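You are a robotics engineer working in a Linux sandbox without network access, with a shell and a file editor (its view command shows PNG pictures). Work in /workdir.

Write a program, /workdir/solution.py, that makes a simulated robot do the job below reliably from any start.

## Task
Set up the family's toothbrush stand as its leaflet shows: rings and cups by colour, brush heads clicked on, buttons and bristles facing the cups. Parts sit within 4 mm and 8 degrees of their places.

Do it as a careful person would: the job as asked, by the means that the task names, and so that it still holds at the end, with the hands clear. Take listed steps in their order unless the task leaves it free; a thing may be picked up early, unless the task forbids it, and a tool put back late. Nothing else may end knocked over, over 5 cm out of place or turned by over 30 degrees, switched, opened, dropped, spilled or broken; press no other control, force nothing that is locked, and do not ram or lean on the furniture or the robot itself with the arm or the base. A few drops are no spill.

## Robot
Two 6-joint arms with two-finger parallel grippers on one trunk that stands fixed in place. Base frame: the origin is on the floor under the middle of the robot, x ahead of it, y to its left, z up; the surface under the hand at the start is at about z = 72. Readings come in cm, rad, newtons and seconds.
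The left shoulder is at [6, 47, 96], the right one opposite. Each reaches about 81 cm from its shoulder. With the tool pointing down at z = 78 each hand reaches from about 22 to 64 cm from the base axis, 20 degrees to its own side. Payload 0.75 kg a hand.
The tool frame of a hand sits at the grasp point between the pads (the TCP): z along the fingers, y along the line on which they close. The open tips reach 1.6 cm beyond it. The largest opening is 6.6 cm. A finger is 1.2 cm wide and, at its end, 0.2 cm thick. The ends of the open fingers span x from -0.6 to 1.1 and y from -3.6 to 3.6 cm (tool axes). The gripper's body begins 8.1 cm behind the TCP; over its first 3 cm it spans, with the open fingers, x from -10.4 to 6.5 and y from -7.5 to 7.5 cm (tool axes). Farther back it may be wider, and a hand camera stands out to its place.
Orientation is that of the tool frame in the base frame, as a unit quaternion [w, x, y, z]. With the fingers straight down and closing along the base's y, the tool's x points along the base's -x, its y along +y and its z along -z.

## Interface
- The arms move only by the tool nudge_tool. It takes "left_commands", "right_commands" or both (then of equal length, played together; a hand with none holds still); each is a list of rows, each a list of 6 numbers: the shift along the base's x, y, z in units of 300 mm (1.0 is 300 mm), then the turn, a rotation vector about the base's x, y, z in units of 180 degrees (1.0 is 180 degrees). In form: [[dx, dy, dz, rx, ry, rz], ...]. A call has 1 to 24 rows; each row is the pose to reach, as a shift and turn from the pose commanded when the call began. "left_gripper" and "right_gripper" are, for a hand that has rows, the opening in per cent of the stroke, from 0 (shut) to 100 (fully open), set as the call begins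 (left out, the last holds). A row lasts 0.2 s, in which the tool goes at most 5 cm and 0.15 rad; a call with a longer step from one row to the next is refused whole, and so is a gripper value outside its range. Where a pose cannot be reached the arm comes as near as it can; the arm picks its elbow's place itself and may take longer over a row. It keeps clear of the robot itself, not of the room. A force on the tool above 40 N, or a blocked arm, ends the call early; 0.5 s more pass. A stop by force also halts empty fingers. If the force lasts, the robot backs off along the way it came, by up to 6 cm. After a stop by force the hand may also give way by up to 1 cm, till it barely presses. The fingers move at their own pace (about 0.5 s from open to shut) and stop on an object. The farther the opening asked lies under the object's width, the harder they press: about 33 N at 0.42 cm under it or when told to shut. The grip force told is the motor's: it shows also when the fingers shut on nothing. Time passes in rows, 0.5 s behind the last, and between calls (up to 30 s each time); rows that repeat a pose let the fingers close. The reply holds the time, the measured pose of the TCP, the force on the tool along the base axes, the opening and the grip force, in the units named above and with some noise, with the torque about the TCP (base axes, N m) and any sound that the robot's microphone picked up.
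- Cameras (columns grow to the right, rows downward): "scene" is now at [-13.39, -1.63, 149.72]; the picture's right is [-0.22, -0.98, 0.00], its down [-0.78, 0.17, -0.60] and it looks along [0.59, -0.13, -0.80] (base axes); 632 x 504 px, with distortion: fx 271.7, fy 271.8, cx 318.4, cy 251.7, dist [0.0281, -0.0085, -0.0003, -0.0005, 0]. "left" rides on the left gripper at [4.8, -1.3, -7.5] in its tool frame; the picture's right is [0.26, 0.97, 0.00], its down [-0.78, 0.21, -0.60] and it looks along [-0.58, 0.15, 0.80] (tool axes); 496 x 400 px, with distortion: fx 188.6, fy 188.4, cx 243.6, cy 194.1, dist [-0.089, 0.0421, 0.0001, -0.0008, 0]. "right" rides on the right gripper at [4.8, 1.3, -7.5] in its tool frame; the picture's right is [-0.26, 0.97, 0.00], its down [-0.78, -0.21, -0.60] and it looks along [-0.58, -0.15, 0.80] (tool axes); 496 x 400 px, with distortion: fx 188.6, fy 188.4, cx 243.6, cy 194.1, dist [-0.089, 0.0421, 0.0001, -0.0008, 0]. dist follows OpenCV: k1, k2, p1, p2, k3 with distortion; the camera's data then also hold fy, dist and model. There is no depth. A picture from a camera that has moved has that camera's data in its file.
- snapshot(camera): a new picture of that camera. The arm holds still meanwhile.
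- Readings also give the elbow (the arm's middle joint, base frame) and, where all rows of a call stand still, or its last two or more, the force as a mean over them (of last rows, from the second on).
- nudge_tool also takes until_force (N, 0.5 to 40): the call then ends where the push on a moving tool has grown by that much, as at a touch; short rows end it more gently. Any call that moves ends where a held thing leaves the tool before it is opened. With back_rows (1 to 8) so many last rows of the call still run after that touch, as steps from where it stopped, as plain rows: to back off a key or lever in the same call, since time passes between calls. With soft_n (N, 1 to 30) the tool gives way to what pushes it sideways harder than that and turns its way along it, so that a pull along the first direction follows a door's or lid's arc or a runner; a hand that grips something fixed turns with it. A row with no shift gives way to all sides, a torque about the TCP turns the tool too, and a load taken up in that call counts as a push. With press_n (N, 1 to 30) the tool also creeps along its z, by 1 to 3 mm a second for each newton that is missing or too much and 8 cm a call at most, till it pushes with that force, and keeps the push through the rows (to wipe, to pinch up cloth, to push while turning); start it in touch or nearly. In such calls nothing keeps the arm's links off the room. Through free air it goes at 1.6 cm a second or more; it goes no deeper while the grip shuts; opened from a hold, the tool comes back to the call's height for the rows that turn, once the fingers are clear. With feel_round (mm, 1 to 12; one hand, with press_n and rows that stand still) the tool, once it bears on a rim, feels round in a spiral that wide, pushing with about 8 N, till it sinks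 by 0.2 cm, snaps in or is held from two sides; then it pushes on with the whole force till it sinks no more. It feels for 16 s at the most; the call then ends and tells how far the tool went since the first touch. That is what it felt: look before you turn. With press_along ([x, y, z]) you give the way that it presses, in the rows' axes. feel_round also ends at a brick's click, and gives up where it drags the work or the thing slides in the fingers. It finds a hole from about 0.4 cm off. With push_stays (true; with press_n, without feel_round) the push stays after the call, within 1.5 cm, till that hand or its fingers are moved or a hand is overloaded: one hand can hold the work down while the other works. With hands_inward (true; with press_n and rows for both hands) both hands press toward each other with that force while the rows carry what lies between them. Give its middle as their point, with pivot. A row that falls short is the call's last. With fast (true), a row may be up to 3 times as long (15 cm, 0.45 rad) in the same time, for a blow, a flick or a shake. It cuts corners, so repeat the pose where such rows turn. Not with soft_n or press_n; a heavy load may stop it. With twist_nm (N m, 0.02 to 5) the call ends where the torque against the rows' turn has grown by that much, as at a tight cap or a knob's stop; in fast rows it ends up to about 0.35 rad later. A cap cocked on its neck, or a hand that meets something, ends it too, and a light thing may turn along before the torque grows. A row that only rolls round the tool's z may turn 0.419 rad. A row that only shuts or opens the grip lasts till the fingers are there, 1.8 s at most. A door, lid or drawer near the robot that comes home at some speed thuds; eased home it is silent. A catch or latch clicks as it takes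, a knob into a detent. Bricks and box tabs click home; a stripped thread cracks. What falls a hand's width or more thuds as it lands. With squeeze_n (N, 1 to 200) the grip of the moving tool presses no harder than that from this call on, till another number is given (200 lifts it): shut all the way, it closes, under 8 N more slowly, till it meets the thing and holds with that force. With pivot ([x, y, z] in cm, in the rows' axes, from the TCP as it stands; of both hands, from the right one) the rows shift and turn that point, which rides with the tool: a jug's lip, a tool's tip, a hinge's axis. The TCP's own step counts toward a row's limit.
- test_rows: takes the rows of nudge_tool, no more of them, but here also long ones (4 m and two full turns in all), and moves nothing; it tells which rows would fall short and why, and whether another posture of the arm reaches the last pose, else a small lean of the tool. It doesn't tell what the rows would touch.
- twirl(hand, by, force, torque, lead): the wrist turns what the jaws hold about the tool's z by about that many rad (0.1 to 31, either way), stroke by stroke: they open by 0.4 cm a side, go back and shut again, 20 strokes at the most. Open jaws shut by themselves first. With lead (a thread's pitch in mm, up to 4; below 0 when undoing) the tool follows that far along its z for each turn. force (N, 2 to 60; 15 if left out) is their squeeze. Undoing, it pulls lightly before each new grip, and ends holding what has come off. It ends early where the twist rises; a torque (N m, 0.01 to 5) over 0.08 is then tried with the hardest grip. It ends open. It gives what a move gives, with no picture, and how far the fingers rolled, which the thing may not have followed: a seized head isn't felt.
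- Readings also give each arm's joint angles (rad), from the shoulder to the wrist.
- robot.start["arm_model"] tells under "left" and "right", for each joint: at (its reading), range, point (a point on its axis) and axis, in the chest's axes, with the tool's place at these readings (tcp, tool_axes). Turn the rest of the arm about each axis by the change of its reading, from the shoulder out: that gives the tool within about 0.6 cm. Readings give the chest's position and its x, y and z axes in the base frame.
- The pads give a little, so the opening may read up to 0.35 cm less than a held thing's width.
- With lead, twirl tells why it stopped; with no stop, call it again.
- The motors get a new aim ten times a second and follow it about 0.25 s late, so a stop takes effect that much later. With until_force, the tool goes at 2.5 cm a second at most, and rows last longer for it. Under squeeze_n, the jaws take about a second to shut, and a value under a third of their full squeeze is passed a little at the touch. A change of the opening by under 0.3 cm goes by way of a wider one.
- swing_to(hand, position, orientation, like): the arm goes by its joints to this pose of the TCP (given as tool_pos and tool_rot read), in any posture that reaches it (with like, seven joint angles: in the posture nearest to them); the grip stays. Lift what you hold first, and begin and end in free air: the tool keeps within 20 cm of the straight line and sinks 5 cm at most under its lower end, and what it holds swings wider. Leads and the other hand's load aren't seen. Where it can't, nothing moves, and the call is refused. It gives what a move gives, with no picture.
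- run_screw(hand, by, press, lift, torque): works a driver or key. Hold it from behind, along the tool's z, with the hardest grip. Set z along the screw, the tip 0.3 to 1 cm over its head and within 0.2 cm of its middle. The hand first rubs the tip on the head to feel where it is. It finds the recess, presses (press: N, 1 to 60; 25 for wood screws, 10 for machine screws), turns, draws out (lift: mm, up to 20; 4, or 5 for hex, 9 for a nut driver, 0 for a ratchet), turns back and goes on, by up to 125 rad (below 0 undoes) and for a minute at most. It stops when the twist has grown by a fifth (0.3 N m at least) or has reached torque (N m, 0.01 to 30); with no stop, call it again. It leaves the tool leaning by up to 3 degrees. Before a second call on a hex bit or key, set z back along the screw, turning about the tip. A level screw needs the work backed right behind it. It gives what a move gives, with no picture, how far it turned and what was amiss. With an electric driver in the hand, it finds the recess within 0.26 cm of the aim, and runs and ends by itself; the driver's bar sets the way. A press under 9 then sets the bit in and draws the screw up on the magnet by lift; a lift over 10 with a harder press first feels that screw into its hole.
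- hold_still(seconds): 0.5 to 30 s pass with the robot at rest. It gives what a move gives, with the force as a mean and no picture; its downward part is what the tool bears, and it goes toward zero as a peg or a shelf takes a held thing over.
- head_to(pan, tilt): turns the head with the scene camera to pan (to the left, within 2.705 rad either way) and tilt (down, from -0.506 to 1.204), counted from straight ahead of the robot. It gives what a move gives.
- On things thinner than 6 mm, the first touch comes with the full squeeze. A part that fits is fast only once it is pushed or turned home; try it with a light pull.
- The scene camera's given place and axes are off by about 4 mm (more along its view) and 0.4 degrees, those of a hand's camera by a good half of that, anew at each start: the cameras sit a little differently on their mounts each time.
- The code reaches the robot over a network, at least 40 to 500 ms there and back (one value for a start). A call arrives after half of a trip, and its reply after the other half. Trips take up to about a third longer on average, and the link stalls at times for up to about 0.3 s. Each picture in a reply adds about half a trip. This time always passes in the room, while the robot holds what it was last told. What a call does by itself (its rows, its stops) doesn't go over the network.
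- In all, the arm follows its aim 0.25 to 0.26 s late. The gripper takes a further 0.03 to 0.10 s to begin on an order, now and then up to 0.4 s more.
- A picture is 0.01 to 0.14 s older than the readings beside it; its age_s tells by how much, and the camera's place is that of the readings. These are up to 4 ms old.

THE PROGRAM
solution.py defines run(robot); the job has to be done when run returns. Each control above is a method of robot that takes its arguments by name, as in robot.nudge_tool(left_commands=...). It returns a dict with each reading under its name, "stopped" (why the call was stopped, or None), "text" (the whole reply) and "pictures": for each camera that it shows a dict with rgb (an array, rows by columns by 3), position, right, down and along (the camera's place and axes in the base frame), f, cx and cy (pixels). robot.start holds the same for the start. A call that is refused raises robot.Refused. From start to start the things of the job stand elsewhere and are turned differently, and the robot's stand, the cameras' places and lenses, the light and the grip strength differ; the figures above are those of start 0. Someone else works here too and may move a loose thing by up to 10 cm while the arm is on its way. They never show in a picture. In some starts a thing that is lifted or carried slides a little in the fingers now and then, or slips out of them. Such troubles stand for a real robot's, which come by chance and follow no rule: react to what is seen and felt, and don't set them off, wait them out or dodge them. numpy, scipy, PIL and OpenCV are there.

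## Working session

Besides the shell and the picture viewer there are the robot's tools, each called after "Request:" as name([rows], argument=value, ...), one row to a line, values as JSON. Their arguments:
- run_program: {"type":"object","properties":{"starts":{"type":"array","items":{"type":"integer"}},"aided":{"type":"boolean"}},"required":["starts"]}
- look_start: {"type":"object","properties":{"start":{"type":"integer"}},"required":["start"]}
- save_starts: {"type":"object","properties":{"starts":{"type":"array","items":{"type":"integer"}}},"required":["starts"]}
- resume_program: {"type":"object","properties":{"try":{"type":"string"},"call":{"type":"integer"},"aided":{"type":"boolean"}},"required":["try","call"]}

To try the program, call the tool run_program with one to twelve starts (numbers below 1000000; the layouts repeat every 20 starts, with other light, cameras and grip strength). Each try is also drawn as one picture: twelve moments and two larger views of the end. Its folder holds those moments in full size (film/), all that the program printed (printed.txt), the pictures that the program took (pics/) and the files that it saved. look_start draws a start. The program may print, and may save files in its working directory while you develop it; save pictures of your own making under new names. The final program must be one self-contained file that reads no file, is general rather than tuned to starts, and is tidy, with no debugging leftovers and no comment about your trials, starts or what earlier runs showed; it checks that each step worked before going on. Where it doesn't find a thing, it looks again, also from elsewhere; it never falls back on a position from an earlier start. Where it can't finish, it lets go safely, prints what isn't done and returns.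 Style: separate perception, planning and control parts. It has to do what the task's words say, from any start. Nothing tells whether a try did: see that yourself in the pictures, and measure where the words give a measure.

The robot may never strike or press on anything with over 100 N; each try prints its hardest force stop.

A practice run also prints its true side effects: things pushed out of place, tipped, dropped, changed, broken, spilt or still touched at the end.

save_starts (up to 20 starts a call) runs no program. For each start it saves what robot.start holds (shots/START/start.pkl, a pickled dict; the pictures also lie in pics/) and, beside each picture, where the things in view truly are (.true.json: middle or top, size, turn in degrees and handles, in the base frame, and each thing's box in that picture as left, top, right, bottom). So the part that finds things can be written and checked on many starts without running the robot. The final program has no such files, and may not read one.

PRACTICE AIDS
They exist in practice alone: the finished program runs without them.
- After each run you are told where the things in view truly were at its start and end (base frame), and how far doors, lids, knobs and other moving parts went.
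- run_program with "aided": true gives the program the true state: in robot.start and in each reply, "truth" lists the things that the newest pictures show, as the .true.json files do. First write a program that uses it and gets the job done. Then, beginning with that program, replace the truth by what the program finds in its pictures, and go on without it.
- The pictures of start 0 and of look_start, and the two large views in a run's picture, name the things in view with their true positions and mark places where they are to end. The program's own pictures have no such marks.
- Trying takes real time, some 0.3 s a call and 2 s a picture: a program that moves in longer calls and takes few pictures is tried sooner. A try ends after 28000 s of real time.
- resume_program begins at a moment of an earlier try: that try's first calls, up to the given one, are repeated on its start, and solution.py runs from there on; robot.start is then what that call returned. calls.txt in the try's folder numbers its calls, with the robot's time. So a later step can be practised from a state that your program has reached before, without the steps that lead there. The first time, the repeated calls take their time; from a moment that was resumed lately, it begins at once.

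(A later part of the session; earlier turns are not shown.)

View /workdir/pics/m1.png

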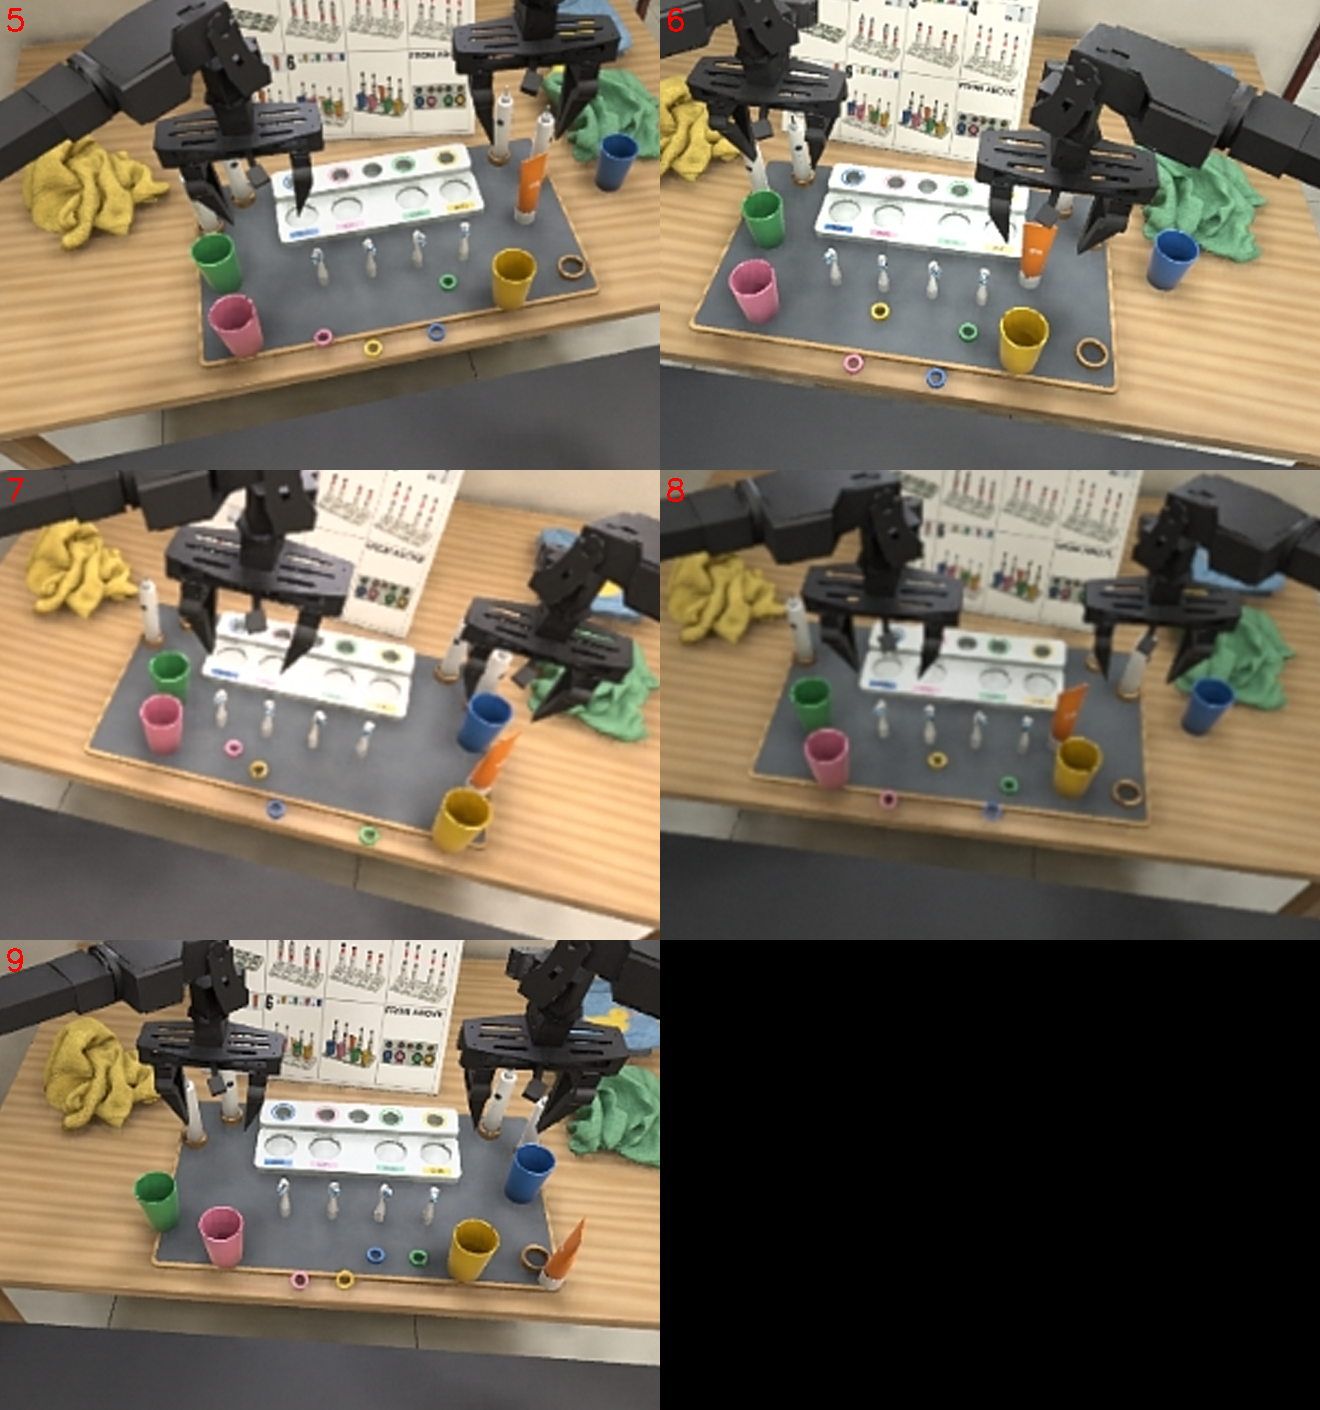

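View /workdir/pics/m2.png

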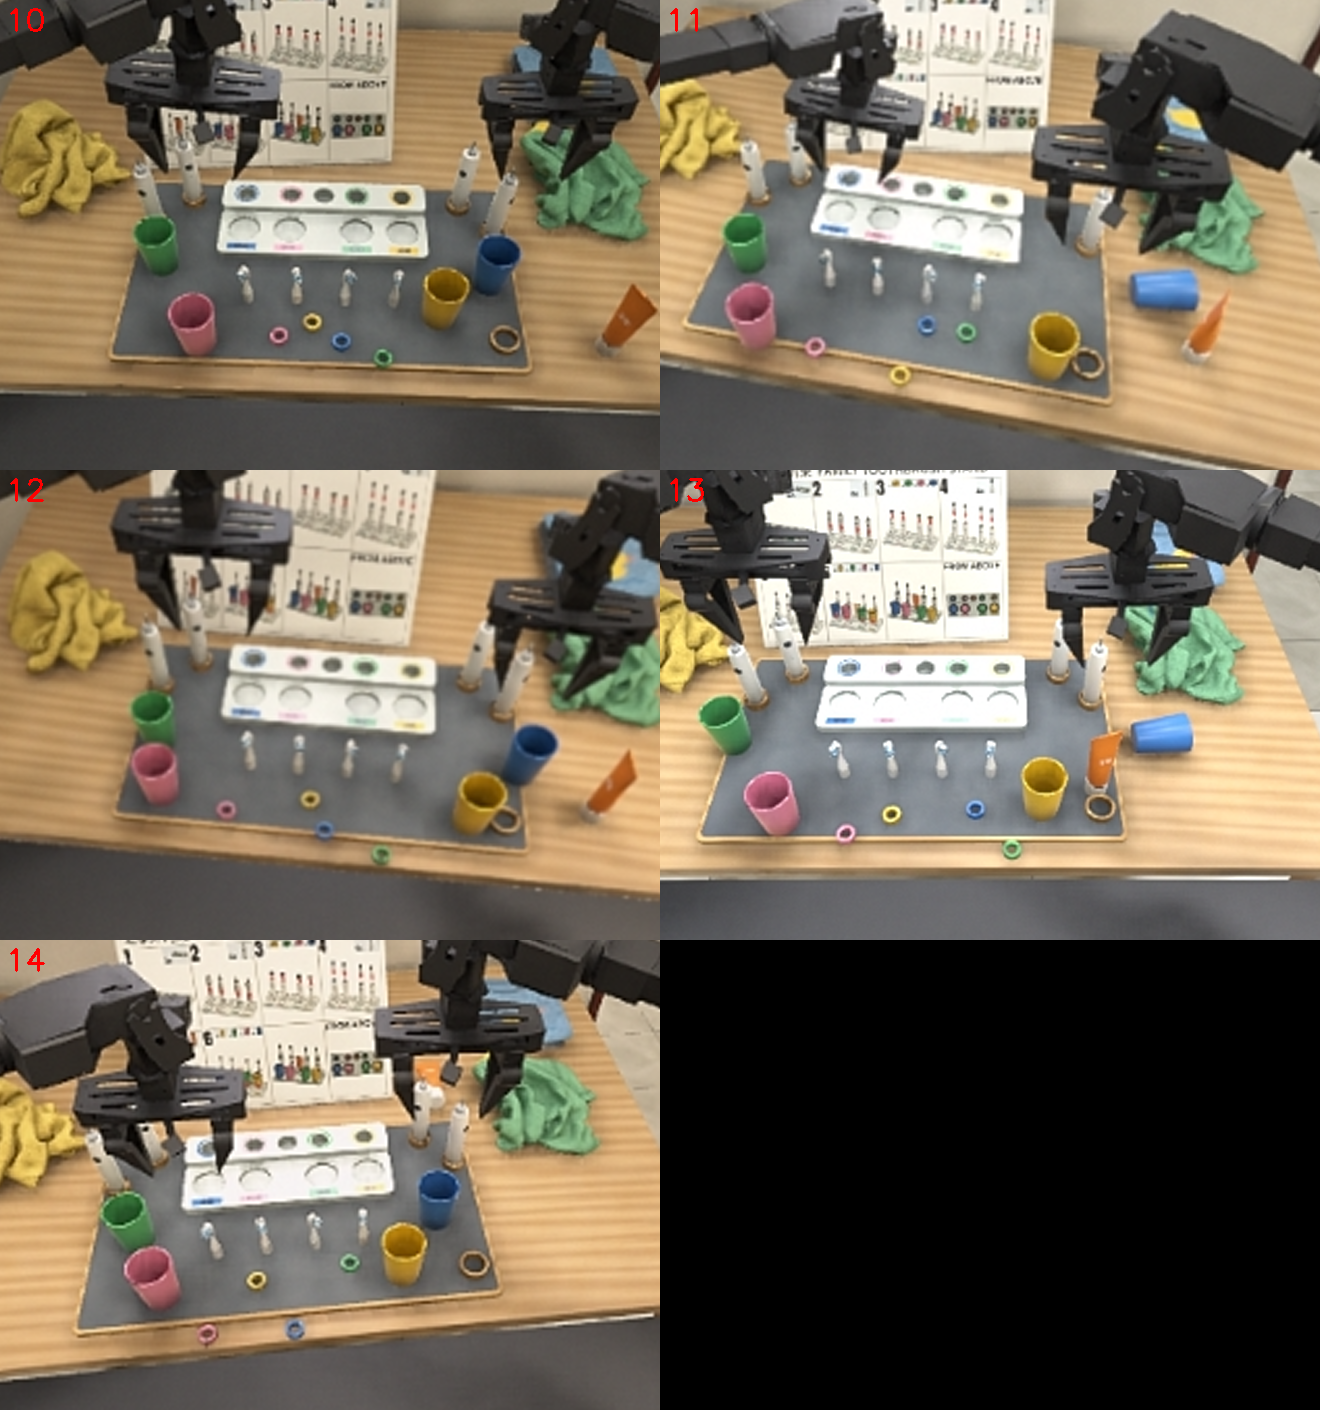

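```bash
cd /workdir; mkdir -p dev; cat > dev/base.py <<'E'
import numpy as np, pickle, time
from scipy.spatial.transform import Rotation as Rot

def quat_R(q): return Rot.from_quat([q[1],q[2],q[3],q[0]]).as_matrix()
def R_quat(R):
    x,y,z,w=Rot.from_matrix(R).as_quat(); return [float(w),float(x),float(y),float(z)]
def tool_R(az,tilt,roll=0):
    """fingers tilted by tilt from straight down toward azimuth az (deg)"""
    R0=np.diag([-1.,1,-1])
    return Rot.from_euler('z',az,degrees=True).as_matrix()@Rot.from_euler('y',-tilt,degrees=True).as_matrix()@R0@Rot.from_euler('z',roll,degrees=True).as_matrix()
LOG=[]
class Arm:
    def __init__(s,robot,side):
        s.r=robot;s.side=side;s.last=robot.start
        s.p=np.array(robot.start[side+'_tool_pos']);s.R=quat_R(robot.start[side+'_tool_rot'])
    def go(s,p,R,grip=None,step=4.0,hold=1,**kw):
        p=np.array(p,float);d=p-s.p;rv=Rot.from_matrix(R@s.R.T).as_rotvec()
        n=max(1,int(np.ceil(max(np.linalg.norm(d)/step,np.linalg.norm(rv)/0.13))))
        rows=[list(d*(i+1)/n/30)+list(rv*(i+1)/n/np.pi) for i in range(n)]
        rows+= [rows[-1]]*min(hold,24-n)
        a={s.side+'_commands':[[float(x) for x in r] for r in rows]}
        if grip is not None:a[s.side+'_gripper']=grip
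        r=s.r.nudge_tool(**a,**kw);s.p=p;s.R=R;s.last=r
        LOG.append(('go',s.side,p,R,{k:v for k,v in r.items()}))
        return r
    def snap(s,cam=None):
        r=s.r.snapshot(camera=cam or s.side);LOG.append(('snap',cam or s.side,s.p,s.R,dict(r)));return r
def save(): pickle.dump(LOG,open('log.pkl','wb'))
E
cat dev/base.py > solution.py; cat >> solution.py <<'E'
def run(robot):
    print([a for a in dir(robot) if not a.startswith('_')])
    L=Arm(robot,'left');Rr=Arm(robot,'right')
    t=time.time()
    r=Rr.go([35,-35,105],tool_R(0,0));print(r['text']);print({k:(v if k!='pictures' else list(v)) for k,v in r.items() if k!='text'},time.time()-t)
    t=time.time();r=L.go([35,35,105],tool_R(0,0));print(time.time()-t)
    t=time.time();r=L.snap('scene');print(r['text'],list(r),time.time()-t)
    for p,R in [([55,12,98],tool_R(-20,40)),([60,12,93],tool_R(-10,45)),([58,8,90],tool_R(-20,45)),([58,8,86],tool_R(-20,45))]:
        r=L.go(p,R);print(p,r['left_tool_pos'],r['left_tool_rot'],R_quat(R),r['stopped'],r['left_joint angles']);L.snap()
    print(r['text'])
    L.go([50,12,98],tool_R(-20,40))
    L.go([35,35,105],tool_R(0,0))
    for p,R in [([55,-12,98],tool_R(20,40)),([60,-7,93],tool_R(15,45)),([60,-5,86],tool_R(15,45))]:
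        r=Rr.go(p,R);print(p,r['right_tool_pos'],r['right_tool_rot'],R_quat(R),r['stopped'],r['right_joint angles']);Rr.snap()
    Rr.go([50,-12,98],tool_R(20,40))
    r=robot.test_rows(right_commands=[[1,0,0,0,0,0]]);print(r)
    save()
E
```

```text
(no output)
```

Request:
run_program(starts=[0], aided=true)

```text
start 0: the program ran to its end; ended at 24 s after 21 calls; force stops 0; side effects: none; picture: runs/003_start0/film.png
truly, at the start (base frame, cm): toothbrush handle middle [57.5, 22.0, 80.1], turned -65.0 degrees; blue name ring middle [27.2, -0.8, 73.0], turned -31.0 degrees; blue rinsing cup middle [42.8, -25.4, 76.8], turned -102.0 degrees; toothbrush handle middle [57.5, -20.5, 80.1], turned -130.0 degrees; pink name ring middle [25.7, 8.6, 72.4], turned 111.0 degrees; pink rinsing cup middle [29.2, 19.7, 76.8], turned -80.0 degrees; toothbrush handle middle [52.0, 27.2, 80.1], turned -105.0 degrees; green name ring middle [26.7, -6.8, 72.4], turned 157.0 degrees; green rinsing cup middle [38.7, 24.5, 76.8], turned 154.0 degrees; toothbrush handle middle [52.0, -25.2, 80.1], turned -35.0 degrees; yellow name ring middle [33.9, 3.0, 73.3], turned 28.0 degrees; yellow rinsing cup middle [32.3, -13.6, 76.8], turned 99.0 degrees; orange toothpaste tube middle [39.5, -17.1, 79.2], turned -4.0 degrees; brush head middle [38.3, 11.6, 76.7], turned -120.0 degrees; brush head middle [38.3, 4.4, 76.7], turned -70.0 degrees; brush head middle [38.4, -2.7, 76.7], turned -40.0 degrees
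truly, at the end (base frame, cm): toothbrush handle middle [57.5, 22.0, 80.1], turned -65.0 degrees; blue name ring middle [27.2, -0.8, 73.0], turned -31.0 degrees; blue rinsing cup middle [42.8, -25.4, 76.8], turned -102.0 degrees; toothbrush handle middle [57.5, -20.5, 80.1], turned -130.0 degrees; pink name ring middle [25.7, 8.6, 72.4], turned 111.0 degrees; pink rinsing cup middle [29.2, 19.7, 76.8], turned -80.0 degrees; toothbrush handle middle [52.0, 27.2, 80.1], turned -105.0 degrees; green name ring middle [26.7, -6.8, 72.4], turned 157.0 degrees; green rinsing cup middle [38.7, 24.5, 76.8], turned 154.0 degrees; toothbrush handle middle [52.0, -25.2, 80.1], turned -35.0 degrees; yellow name ring middle [33.9, 3.0, 73.3], turned 28.0 degrees; yellow rinsing cup middle [32.3, -13.6, 76.8], turned 99.0 degrees; orange toothpaste tube middle [39.5, -17.1, 79.2], turned -4.0 degrees; brush head middle [38.3, 11.6, 76.7], turned -120.0 degrees; brush head middle [38.3, 4.4, 76.7], turned -70.0 degrees; brush head middle [38.4, -2.7, 76.7], turned -40.0 degrees
w 1 (row 1: the arm is stretched; short by 12.7 cm and 0.0 rad; no clear posture reaches the last pose from here)', 'right hand would fall short': 'row 1 (row 1: the arm is stretched; short by 12.7 cm and 0.0 rad; no clear posture reaches the last pose from here)', 'truth': [{'name': 'toothbrush handle', 'centre': [57.5, 22.0, 80.1], 'size': [2.6, 2.6, 14.4], 'yaw': -65.0, 'tilt': 0, 'foot_top_z': [72.9, 87.3]}, {'name': 'blue name ring', 'centre': [27.2, -0.8, 73.0], 'size': [2.4, 2.3, 0.9], 'yaw': -31.0, 'tilt': 31, 'foot_top_z': [71.8, 74.2]}, {'name': 'blue rinsing cup', 'centre': [42.8, -25.4, 76.8], 'size': [5.8, 5.8, 7.8], 'yaw': -102.0, 'tilt': 0, 'foot_top_z': [72.9, 80.7]}, {'name': 'toothbrush handle',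 'centre': [57.5, -20.5, 80.1], 'size': [2.6, 2.6, 14.4], 'yaw': -130.0, 'tilt': 0, 'foot_top_z': [72.9, 87.3]}, {'name': 'pink name ring', 'centre': [25.7, 8.6, 72.4], 'size': [2.4, 2.3, 0.9], 'yaw': 111.0, 'tilt': 0, 'foot_top_z': [72.0, 72.9]}, {'name': 'pink rinsing cup', 'centre': [29.2, 19.7, 76.8], 'size': [5.8, 5.8, 7.8], 'yaw': -80.0, 'tilt': 0, 'foot_top_z': [72.9, 80.7]}, {'name': 'toothbrush handle', 'centre': [52.0, 27.2, 80.1], 'size': [2.6, 2.6, 14.4], 'yaw': -105.0, 'tilt': 0, 'foot_top_z': [72.9, 87.3]}, {'name': 'green name ring', 'centre': [26.7, -6.8, 72.4], 'size': [2.4, 2.3, 0.9], 'yaw': 157.0, 'tilt': 0, 'foot_top_z': [72.0, 72.9]}, {'name': 'green rinsing cup', 'centre': [38.7, 24.5, 76.8], 'size': [5.8, 5.8, 7.8], 'yaw': 154.0, 'tilt': 0, 'foot_top_z': [72.9, 80.7]}, {'name': 'toothbrush handle', 'centre': [52.0, -25.2, 80.1], 'size': [2.6, 2.6, 14.4], 'yaw': -35.0, 'tilt': 0, 'foot_top_z': [72.9, 87.3]}, {'name': 'yellow name ring', 'centre': [33.9, 3.0, 73.3], 'size': [2.4, 2.3, 0.9], 'yaw': 28.0, 'tilt': 0, 'foot_top_z': [72.9, 73.8]}, {'name': 'yellow rinsing cup', 'centre': [32.3, -13.6, 76.8], 'size': [5.8, 5.8, 7.8], 'yaw': 99.0, 'tilt': 0, 'foot_top_z': [72.9, 80.7]}, {'name': 'orange toothpaste tube', 'centre': [39.5, -17.1, 79.2], 'size': [4.5, 3.0, 12.7], 'yaw': -4.0, 'tilt': 0, 'foot_top_z': [72.9, 85.6]}, {'name': 'brush head', 'centre': [38.3, 11.6, 76.7], 'size': [1.4, 1.8, 7.6], 'yaw': -120.0, 'tilt': 0, 'foot_top_z': [72.9, 80.5]}, {'name': 'brush head', 'centre': [38.3, 4.4, 76.7], 'size': [1.4, 1.8, 7.6], 'yaw': -70.0, 'tilt': 0, 'foot_top_z': [72.9, 80.5]}, {'name': 'brush head', 'centre': [38.4, -2.7, 76.7], 'size': [1.4, 1.8, 7.6], 'yaw': -40.0, 'tilt': 0, 'foot_top_z': [72.9, 80.5]}], 'pictures': {}}
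```

```bash
cd /workdir; ls -R runs/003_start0 | head -70; cut -c1-1200 runs/003_start0/printed.txt | head -80; head -5 runs/003_start0/calls.txt
```

```text
runs/003_start0:
calls.txt
film
film.png
log.pkl
pics
printed.txt
solution.py

runs/003_start0/film:
00_0s.png
01_0s.png
02_4s.png
03_4s.png
04_10s.png
05_10s.png
06_16s.png
07_16s.png
08_22s.png
09_22s.png
10_24s.png
11_24s.png

runs/003_start0/pics:
000_left.json
000_left.png
000_right.json
000_right.png
000_scene.json
000_scene.png
003_scene.json
003_scene.png
005_left.json
005_left.png
007_left.json
007_left.png
010_left.json
010_left.png
012_left.json
012_left.png
017_right.json
017_right.png
019_right.json
019_right.png
022_right.json
022_right.png
['Refused', 'start']
t: 1.7
left_tool_pos: [38.13, 16.94, 97.12]
left_tool_rot: [-0.009, 0.001, 1.0, 0.009]
left_contact_force: [-2.3, 1.5, -1.1]
left_ft_torque: [-0.09, -0.04, -0.02]
left_opening: 6.61
left_grasp_force: 0.2
left_joint angles: [0.752, 0.318, 0.0, 1.438, 0.0, 1.41, 0.749]
left_elbow: [17.06, 36.36, 122.55]
right_tool_pos: [35.5, -34.57, 105.13]
right_tool_rot: [0.001, -0.001, 1.0, 0.0]
right_contact_force: [5.3, 3.1, 2.6]
right_ft_torque: [0.0, -0.06, -0.06]
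right_opening: 6.6
right_grasp_force: 0.2
right_joint angles: [0.4, -0.129, 0.0, 1.747, 0.0, 1.524, 0.396]
right_elbow: [7.61, -46.25, 126.47]
right joints allow a turn about the tool's z of: [2.618, -3.316]
chest position: [-0.02, 0.01, 96.0]
chest axes: [[1.0, 0.0, 0.0], [0.0, 1.0, 0.0], [0.0, 0.0, 1.0]]
head pan, tilt: [-0.22, 0.925]
{'stopped': None, 't': 1.7, 'left_tool_pos': [38.13, 16.94, 97.12], 'left_tool_rot': [-0.009, 0.001, 1.0, 0.009], 'left_contact_force': [-2.3, 1.5, -1.1], 'left_ft_torque': [-0.09, -0.04, -0.02], 'left_opening': 6.61, 'left_grasp_force': 0.2, 'left_joint angles': [0.752, 0.318, 0.0, 1.438, 0.0, 1.41, 0.749], 'left_elbow': [17.06, 36.36, 122.55], 'right_tool_pos': [35.5, -34.57, 105.13], 'right_tool_rot': [0.001, -0.001, 1.0, 0.0], 'right_contact_force': [5.3, 3.1, 2.6], 'right_ft_torque': [0.0, -0.06, -0.06], 'right_opening': 6.6, 'right_grasp_force': 0.2, 'right_joint angles': [0.4, -0.129, 0.0, 1.747, 0.0, 1.524, 0.396], 'right_elbow': [7.61, -46.25, 126.47], "right joints allow a turn about the tool's z of": [2.618, -3.316], 'chest position': [-0.02, 0.01, 96.0], 'chest axes': [[1.0, 0.0, 0.0], [0.0, 1.0, 0.0], [0.0, 0.0, 1.0]], 'head pan, tilt': [-0.22, 0.925], 'truth': [{'name': 'toothbrush handle', 'centre': [57.5, 22.0, 80.1], 'size': [2.6, 2.6, 14.4], 'yaw': -65.0, 'tilt': 0, 'foot_top_z': [72.9, 87.3]}, {'name': 'blue name ring', 'centre': [27.2, -0.8, 73.0], 'size': [2.4, 2.3, 0.9], 'yaw': -31.0, 'tilt': 31, 'foot_top_z': [71.8, 74.2]}, {'name': 'blue rinsing cup', 'centr
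1.8696379661560059
taken ['stopped', 'text', 'taken', 'truth', 'pictures'] 2.2084522247314453
[55, 12, 98] [55.04, 12.29, 97.56] [0.329, 0.166, 0.928, -0.059] [0.33682408883346515, 0.16317591116653482, 0.9254165783983233, -0.0593911746138847] None [0.684, 0.469, 0.0, 1.337, -0.318, 0.707, 0.504]
[60, 12, 93] [59.61, 11.95, 92.46] [0.375, 0.091, 0.922, -0.035] [0.38122720636965357, 0.08052140686538038, 0.9203638919632243, -0.03335305878500261] None [0.681, 0.653, 0.0, 1.237, -0.59, 0.628, 0.855]
[58, 8, 90] [58.27, 8.18, 90.27] [0.379, 0.16, 0.908, -0.072] [0.3768696111424633, 0.16042999720436044, 0.9098437264664095, -0.06645228065352382] None [0.714, 0.689, 0.0, 1.258, -0.539, 0.494, 0.749]
[58, 8, 86] [58.19, 8.26, 86.4] [0.378, 0.163, 0.908, -0.071] [0.3768696111424633, 0.16042999720436044, 0.9098437264664095, -0.06645228065352382] None [0.714, 0.745, 0.0, 1.293, -0.642, 0.421, 0.859]
t: 11.2
left_tool_pos: [58.19, 8.26, 86.4]
left_tool_rot: [0.378, 0.163, 0.908, -0.071]
left_contact_force: [1.4, -0.6, 1.3]
left_ft_torque: [0.09, 0.0, 0.05]
left_opening: 6.61
left_grasp_force: 0.0
left_joint angles: [0.714, 0.745, 0.0, 1.293, -0.642, 0.421, 0.859]
left_elbow: [24.71, 30.98, 114.27]
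right_tool_pos: [35.38, -34.62, 105.11]
right_tool_rot: [-0.001, -0.001, 1.0, 0.0]
right_contact_force: [2.6, 1.9, 0.3]
right_ft_torque: [0.03, -0.02, -0.03]
right_opening: 6.6
right_grasp_force: 0.1
right_joint angles: [0.398, -0.133, 0.0, 1.751, 0.0, 1.524, 0.396]
right_elbow: [8.23, -46.29, 126.29]
left joints allow a turn about the tool's z of: [3.84, -2.094]
chest position: [-0.02, 0.01, 96.0]
chest axes: [[1.0, 0.0, 0.0], [0.0, 1.0, 0.0], [0.0, 0.0, 1.0]]
head pan, tilt: [-0.22, 0.925]
[55, -12, 98] [55.05, -12.28, 97.5] [0.329, -0.167, 0.928, 0.059] [0.33682408883346515, -0.16317591116653482, 0.9254165783983233, 0.0593911746138847] None [0.684, 0.469, 0.0, 1.337, -0.318, 0.707, 0.503]
[60, -7, 93] [59.79, -7.45, 92.09] [0.373, -0.125, 0.918, 0.048] [0.3794095225512604, -0.12059047744873962, 0.9159756150367535, 0.04995021125231482] None [0.728, 0.756, 0.0, 1.061, -0.522, 0.675, 0.757]
[60, -5, 86] [59.83, -5.6, 85.27] [0.374, -0.125, 0.918, 0.049] [0.3794095225512604, -0.12059047744873962, 0.9159756150367535, 0.04995021125231482] None [0.752, 0.897, 0.0, 1.03, -0.623, 0.595, 0.892]
{'stopped': None, 'text': 'right hand would fall short: row 1 (row 1: the arm is stretched; short by 12.7 cm and 0.0 rad; no clear posture reaches the last pose from here)', 'right hand would fall short': 'row 1 (row 1: the arm is stretched; short by 12.7 cm and 0.0 rad; no clear posture reaches the last pose from here)', 'truth': [{'name': 'toothbrush handle', 'centre': [57.5, 22.0, 80.1], 'size': [2.6, 2.6, 14.4], 'yaw': -65.0, 'tilt': 0, 'foot_top_z': [72.9, 87.3]}, {'name': 'blue name ring', 'centre': [27.2, -0.8, 73.0], 'size': [2.4, 2.3, 0.9], 'yaw': -31.0, 'tilt': 31, 'foot_top_z': [71.8, 74.2]}, {'name': 'blue rinsing cup', 'centre': [42.8, -25.4, 76.8], 'size': [5.8, 5.8, 7.8],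 'yaw': -102.0, 'tilt': 0, 'foot_top_z': [72.9, 80.7]}, {'name': 'toothbrush handle', 'centre': [57.5, -20.5, 80.1], 'size': [2.6, 2.6, 14.4], 'yaw': -130.0, 'tilt': 0, 'foot_top_z': [72.9, 87.3]}, {'name': 'pink name ring', 'centre': [25.7, 8.6, 72.4], 'size': [2.4, 2.3, 0.9], 'yaw': 111.0, 'tilt': 0, 'foot_top_z': [72.0, 72.9]}, {'name': 'pink rinsing cup', 'centre': [29.2, 19.7, 76.8], 'size': [5.8, 5.8, 7.8], 'yaw': -80.0, 'tilt': 0, 'foot_top_z': [72.9, 80.7]}, {'name': 'toothbrush handle', 'cen
1 1.7 s nudge_tool
2 3.6 s nudge_tool
3 3.8 s snapshot
4 6.5 s nudge_tool
5 6.7 s snapshot
```

View /workdir/runs/003_start0/film.png

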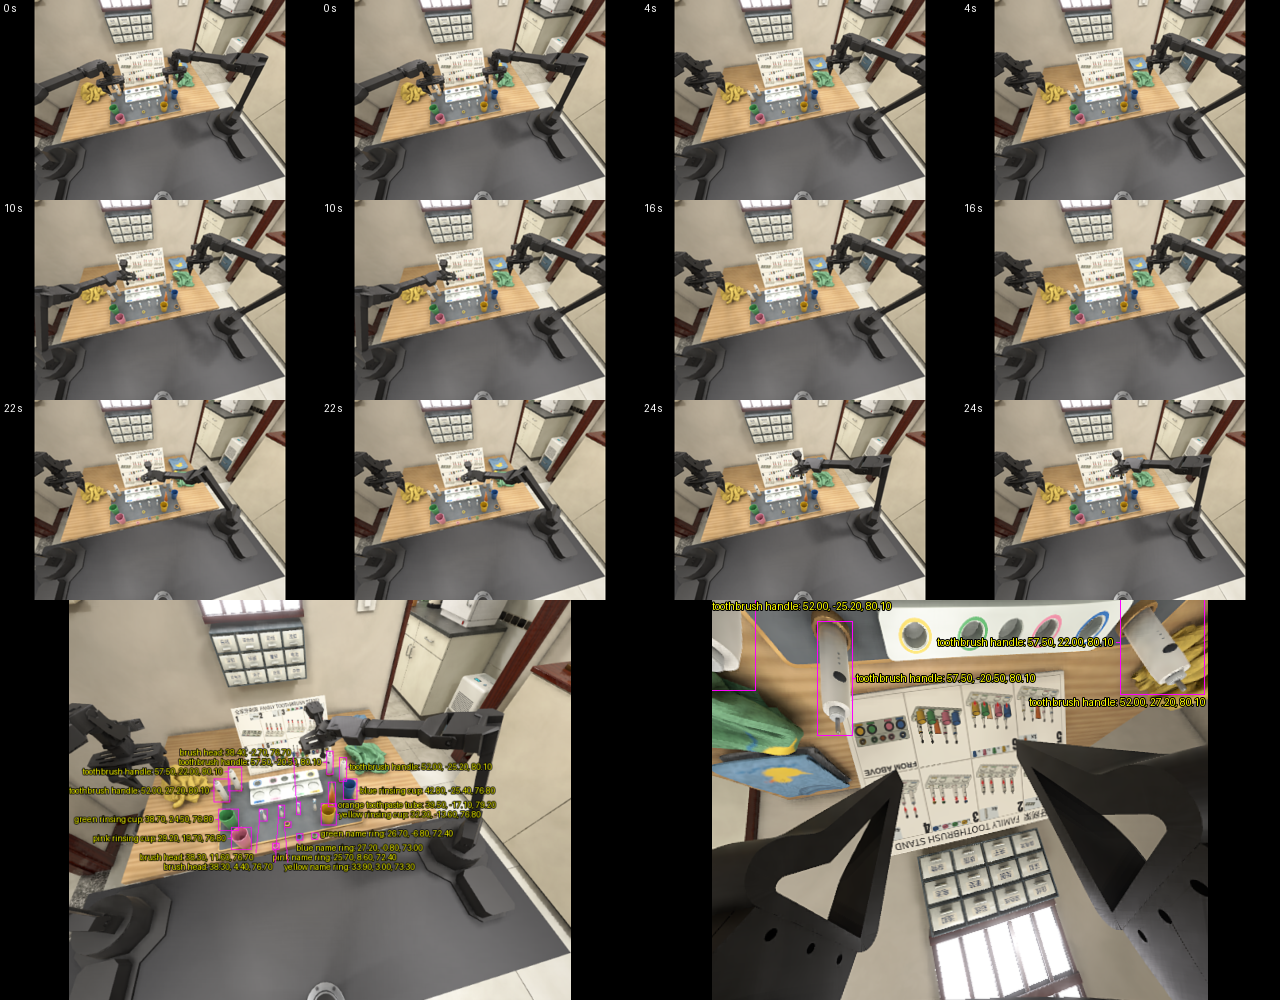

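```bash
cd /workdir; python3 -c "
import cv2,numpy as np
ims=[cv2.resize(cv2.imread(f'runs/003_start0/pics/{n}.png')[::-1,::-1][100:,60:440],None,fx=2,fy=2,interpolation=cv2.INTER_CUBIC) for n in ['007_left','012_left','019_right','022_right']]
cv2.imwrite('pics/a.png',np.vstack([np.hstack(ims[:2]),np.hstack(ims[2:])]))
"
```

```text
(no output)
```

View /workdir/pics/a.png

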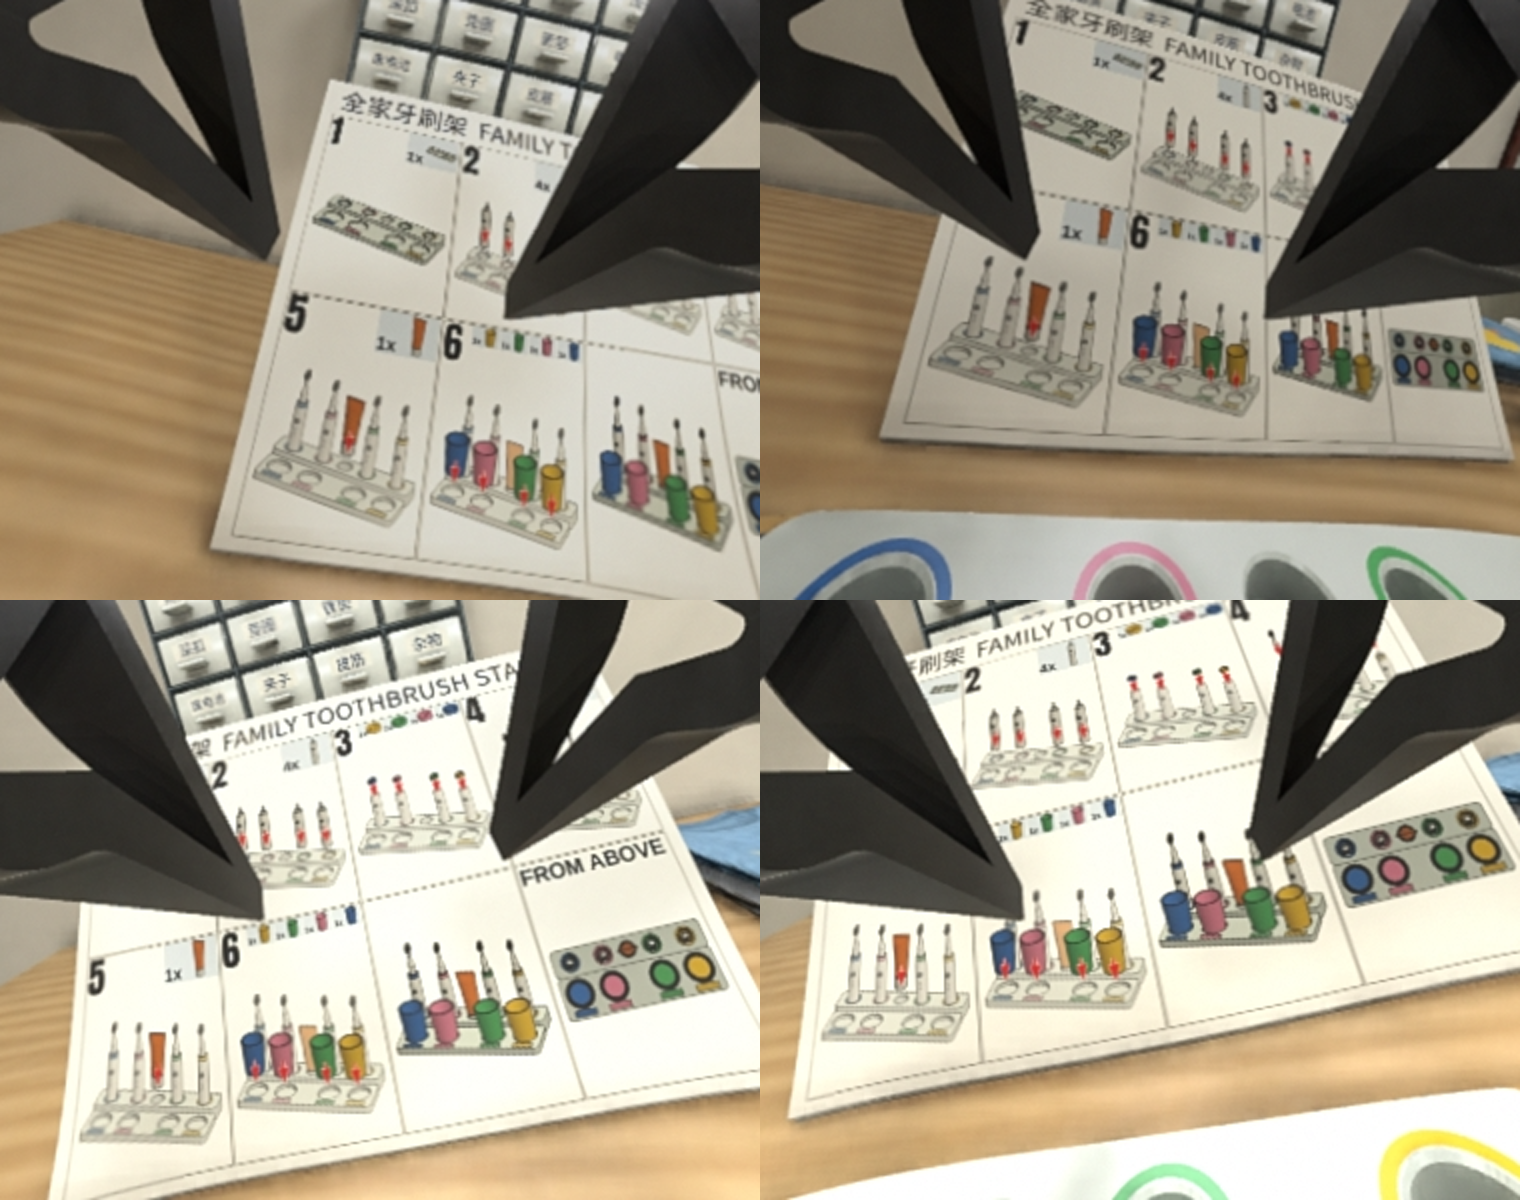

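```bash
cd /workdir; cat >> dev/base.py <<'E'

class Kin:
    def __init__(s,m,chest=(0,0,96.)):
        keep=[0,1,3,4,5,6]
        s.at=np.array(m['at'])[keep];s.rng=np.array(m['range'])[keep]
        s.pt=np.array(m['point'])[keep]+chest;s.ax=np.array(m['axis'])[keep];s.ax/=np.linalg.norm(s.ax,axis=1)[:,None]
        s.tcp=np.array(m['tcp'])+chest;s.R=Rot.from_matrix(np.array(m['tool_axes']).T).as_matrix()
    def fk(s,q,full=False):
        R=np.eye(3);t=np.zeros(3);P=[];A=[]
        for i in range(6):
            a=R@s.ax[i];p=R@s.pt[i]+t;P.append(p);A.append(a)
            Q=Rot.from_rotvec(a*(q[i]-s.at[i])).as_matrix()
            R=Q@R;t=Q@(t-p)+p
        if full:return R@s.tcp+t,R@s.R,np.array(P),np.array(A)
        return R@s.tcp+t,R@s.R
    def ik(s,p,R,q):
        q=np.array(q,float)
        for it in range(60):
            pp,RR,P,A=s.fk(q,True)
            e=np.r_[p-pp,20*Rot.from_matrix(R@RR.T).as_rotvec()]
            if np.abs(e).max()<1e-4:return q,True
            J=np.vstack([np.cross(A,pp-P).T,20*A.T])
            d=np.linalg.solve(J.T@J+0.05*np.eye(6),J.T@e)
            q=np.clip(q+d*min(1,.4/np.abs(d).max()),s.rng[:,0],s.rng[:,1])
        return q,False
def q6(r,side): return np.array(r[side+'_joint angles'])[[0,1,3,4,5,6]]
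E
python3 - <<'E'
import sys;sys.path.insert(0,'/workdir/dev')
from base import *
np.set_printoptions(precision=3,suppress=True,linewidth=150)
st=pickle.load(open('/workdir/shots/0/start.pkl','rb'))
L=pickle.load(open('/workdir/runs/003_start0/log.pkl','rb'))
K={s:Kin(st['arm_model'][s]) for s in('left','right')}
for k,side,p,R,r in L:
    if k=='go':
        q=q6(r,side);pp,RR=K[side].fk(q)
        qc,ok=K[side].ik(p,R,q)
        print(side,pp-r[side+'_tool_pos'],np.degrees(Rot.from_matrix(RR@quat_R(r[side+'_tool_rot']).T).as_rotvec()),'q-qc',(q-qc)*1000)
for s in range(0,20,4):
    st=pickle.load(open(f'/workdir/shots/{s}/start.pkl','rb'))
    for side in('left','right'):
        k=Kin(st['arm_model'][side]);p,R,P,A=k.fk(np.zeros(6),True)
        c=st['pictures'][side];Rt=quat_R(st[side+'_tool_rot'])
        print(s,side,p,P[2],P[4],'cam',Rt.T@(c['position']-st[side+'_tool_pos']),Rt.T@c['along'],Rt.T@c['right'],c['f'],c['cx'],c['cy'])
print(R,A)
E
```

```text
right [-0.007  0.038 -0.003] [-0.009  0.088  0.064] q-qc [  7.837  20.295 -25.701  -0.324   5.038   4.733]
left [-0.021 -0.004 -0.029] [-0.083  0.122 -0.043] q-qc [  7.781   7.968 -16.735   8.779   5.221   4.637]
left [-0.015 -0.024  0.006] [-0.012 -0.005 -0.046] q-qc [ -7.955   4.092   0.948  22.957   5.068 -26.812]
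left [0.017 0.003 0.016] [-0.015  0.038 -0.047] q-qc [ -0.874  -3.717  18.3    21.057 -13.401 -30.367]
left [-0.004 -0.032  0.07 ] [-0.103 -0.03  -0.097] q-qc [ -8.922  -6.121   3.364  17.989 -15.911 -18.791]
left [ 0.012 -0.021  0.068] [-0.066 -0.085  0.069] q-qc [ -8.936 -11.455   7.99   17.716 -13.554 -24.044]
left [-0.022 -0.019 -0.078] [ 0.069  0.016 -0.059] q-qc [ -8.13   19.71    1.126  17.304 -10.583 -19.912]
left [-0.018 -0.004 -0.001] [ 0.058  0.022 -0.044] q-qc [  0.781  14.968 -27.735   8.779   5.221  -0.363]
right [-0.019  0.021  0.06 ] [ 0.009 -0.005 -0.015] q-qc [ -7.921   4.536   0.37   23.024   5.356 -27.923]
right [-0.001  0.054  0.054] [ 0.065 -0.157  0.111] q-qc [ -5.061  -5.85   34.763   1.767 -21.248  -5.361]
right [0.018 0.018 0.05 ] [-0.021 -0.074  0.001] q-qc [ -7.769  -8.7    35.679   0.682 -21.053  -5.387]
right [-0.011  0.004  0.041] [-0.079 -0.013  0.127] q-qc [-12.101  28.16  -10.365  22.373 -13.387 -24.017]
0 left [ 11.95   46.998 175.966] [ 11.957  47.    126.002] [ 11.958  46.999 156.002] cam [ 4.798 -1.309 -7.526] [-0.578  0.153  0.802] [ 0.255  0.967 -0.001] 188.6 243.6 194.1
0 right [ 11.94  -46.993 175.977] [ 11.953 -46.997 125.997] [ 11.95  -46.995 156.003] cam [ 4.835  1.254 -7.502] [-0.578 -0.151  0.802] [-0.257  0.966 -0.003] 188.6 243.6 194.1
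4 left [ 11.941  47.002 175.974] [ 11.953  46.999 125.996] [ 11.946  47.007 155.999] cam [ 4.728 -1.333 -7.535] [-0.576  0.153  0.803] [0.257 0.966 0.   ] 188.6 243.6 194.1
4 right [ 11.959 -47.001 175.981] [ 11.956 -47.004 126.001] [ 11.961 -46.998 156.006] cam [ 4.748  1.207 -7.516] [-0.577 -0.153  0.802] [-0.256  0.967  0.   ] 188.6 243.6 194.1
8 left [ 11.939  47.004 175.97 ] [ 11.956  47.003 125.996] [ 11.95   46.999 155.995] cam [ 4.718 -1.232 -7.538] [-0.576  0.153  0.803] [0.258 0.966 0.001] 188.6 243.6 194.1
8 right [ 11.954 -47.008 175.982] [ 11.954 -47.005 126.003] [ 11.962 -47.004 156.008] cam [ 4.728  1.247 -7.525] [-0.576 -0.153  0.803] [-0.256  0.967  0.   ] 188.6 243.6 194.1
12 left [ 11.944  46.992 175.966] [ 11.957  46.996 125.998] [ 11.952  46.999 155.991] cam [ 4.724 -1.203 -7.557] [-0.577  0.152  0.802] [0.256 0.967 0.001] 188.6 243.6 194.1
12 right [ 11.934 -46.998 175.978] [ 11.953 -47.003 125.996] [ 11.945 -47.    155.994] cam [ 4.708  1.272 -7.553] [-0.577 -0.153  0.802] [-0.256  0.967 -0.   ] 188.6 243.6 194.1
16 left [ 11.95   46.999 175.967] [ 11.959  46.994 125.999] [ 11.959  46.997 155.993] cam [ 4.868 -1.239 -7.533] [-0.577  0.151  0.803] [0.255 0.967 0.001] 188.6 243.6 194.1
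16 right [ 11.944 -47.004 175.986] [ 11.954 -46.998 126.002] [ 11.952 -46.999 156.003] cam [ 4.81   1.314 -7.527] [-0.577 -0.155  0.802] [-0.257  0.966  0.002] 188.6 243.6 194.1
[[ 1.    -0.001 -0.001]
 [ 0.001  1.    -0.   ]
 [ 0.001  0.     1.   ]] [[ 0.  0.  1.]
 [ 0.  1.  0.]
 [ 0.  1. -0.]
 [-0.  0.  1.]
 [ 0.  1. -0.]
 [ 0. -0.  1.]]
```

```bash
cd /workdir; cat dev/base.py > solution.py; cat >> solution.py <<'E'
def run(robot):
    A={s:Arm(robot,s) for s in('left','right')}
    K={s:Kin(robot.start['arm_model'][s]) for s in A}
    T=robot.start['truth']
    H=[t['centre'] for t in T if t['name']=='toothbrush handle']
    ys=[t['centre'] for t in T if t['name']=='brush head']
    c=np.array([max(h[0] for h in H)-57.5, max(y[1] for y in ys)-11.6,0])
    print('offset',c)
    LOG.append(('start',None,c,None,dict(robot.start)))
    park={'left':[30,38,105],'right':[30,-38,105]}
    for s in A:A[s].go(park[s],tool_R(0,0))
    A['left'].snap('scene')
    rng=np.random.default_rng(1)
    body=np.array([[x,y,z] for x in(-10.4,0,6.5) for y in(-7.5,0,7.5) for z in(-8.1,-11)]+[[0,y,1.6] for y in(-3.6,3.6)])
    for s,sg in(('left',1),('right',-1)):
        a=A[s];n=0;q=q6(a.last,s)
        while n<22:
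            p=c+[rng.uniform(33,58),1+sg*rng.uniform(-8,24),rng.uniform(89.5,98)]
            R=tool_R(sg*rng.uniform(-65,25),rng.uniform(-10,48),rng.uniform(-10,10))
            if (p+body@R.T)[:,2].min()<89:continue
            cam=p+R@[4.8,-1.3*sg,-7.5];al=R@[-.578,.153*sg,.802]
            d=c+[53,1,75]-cam;d/=np.linalg.norm(d)
            if d@al<0.75 or (R.T@d)[0]>-0.62:continue
            qq,ok=K[s].ik(p,R,q)
            if not ok or qq[2]<0.45 or qq[4]<0.3 or abs(qq[3])>1.3:continue
            r=a.go(p,R,hold=3);q=q6(r,s);a.snap();n+=1
            if r['stopped']:print('stopped',r['stopped'])
        a.go(park[s],tool_R(0,0))
    save()
E
```

```text
(no output)
```

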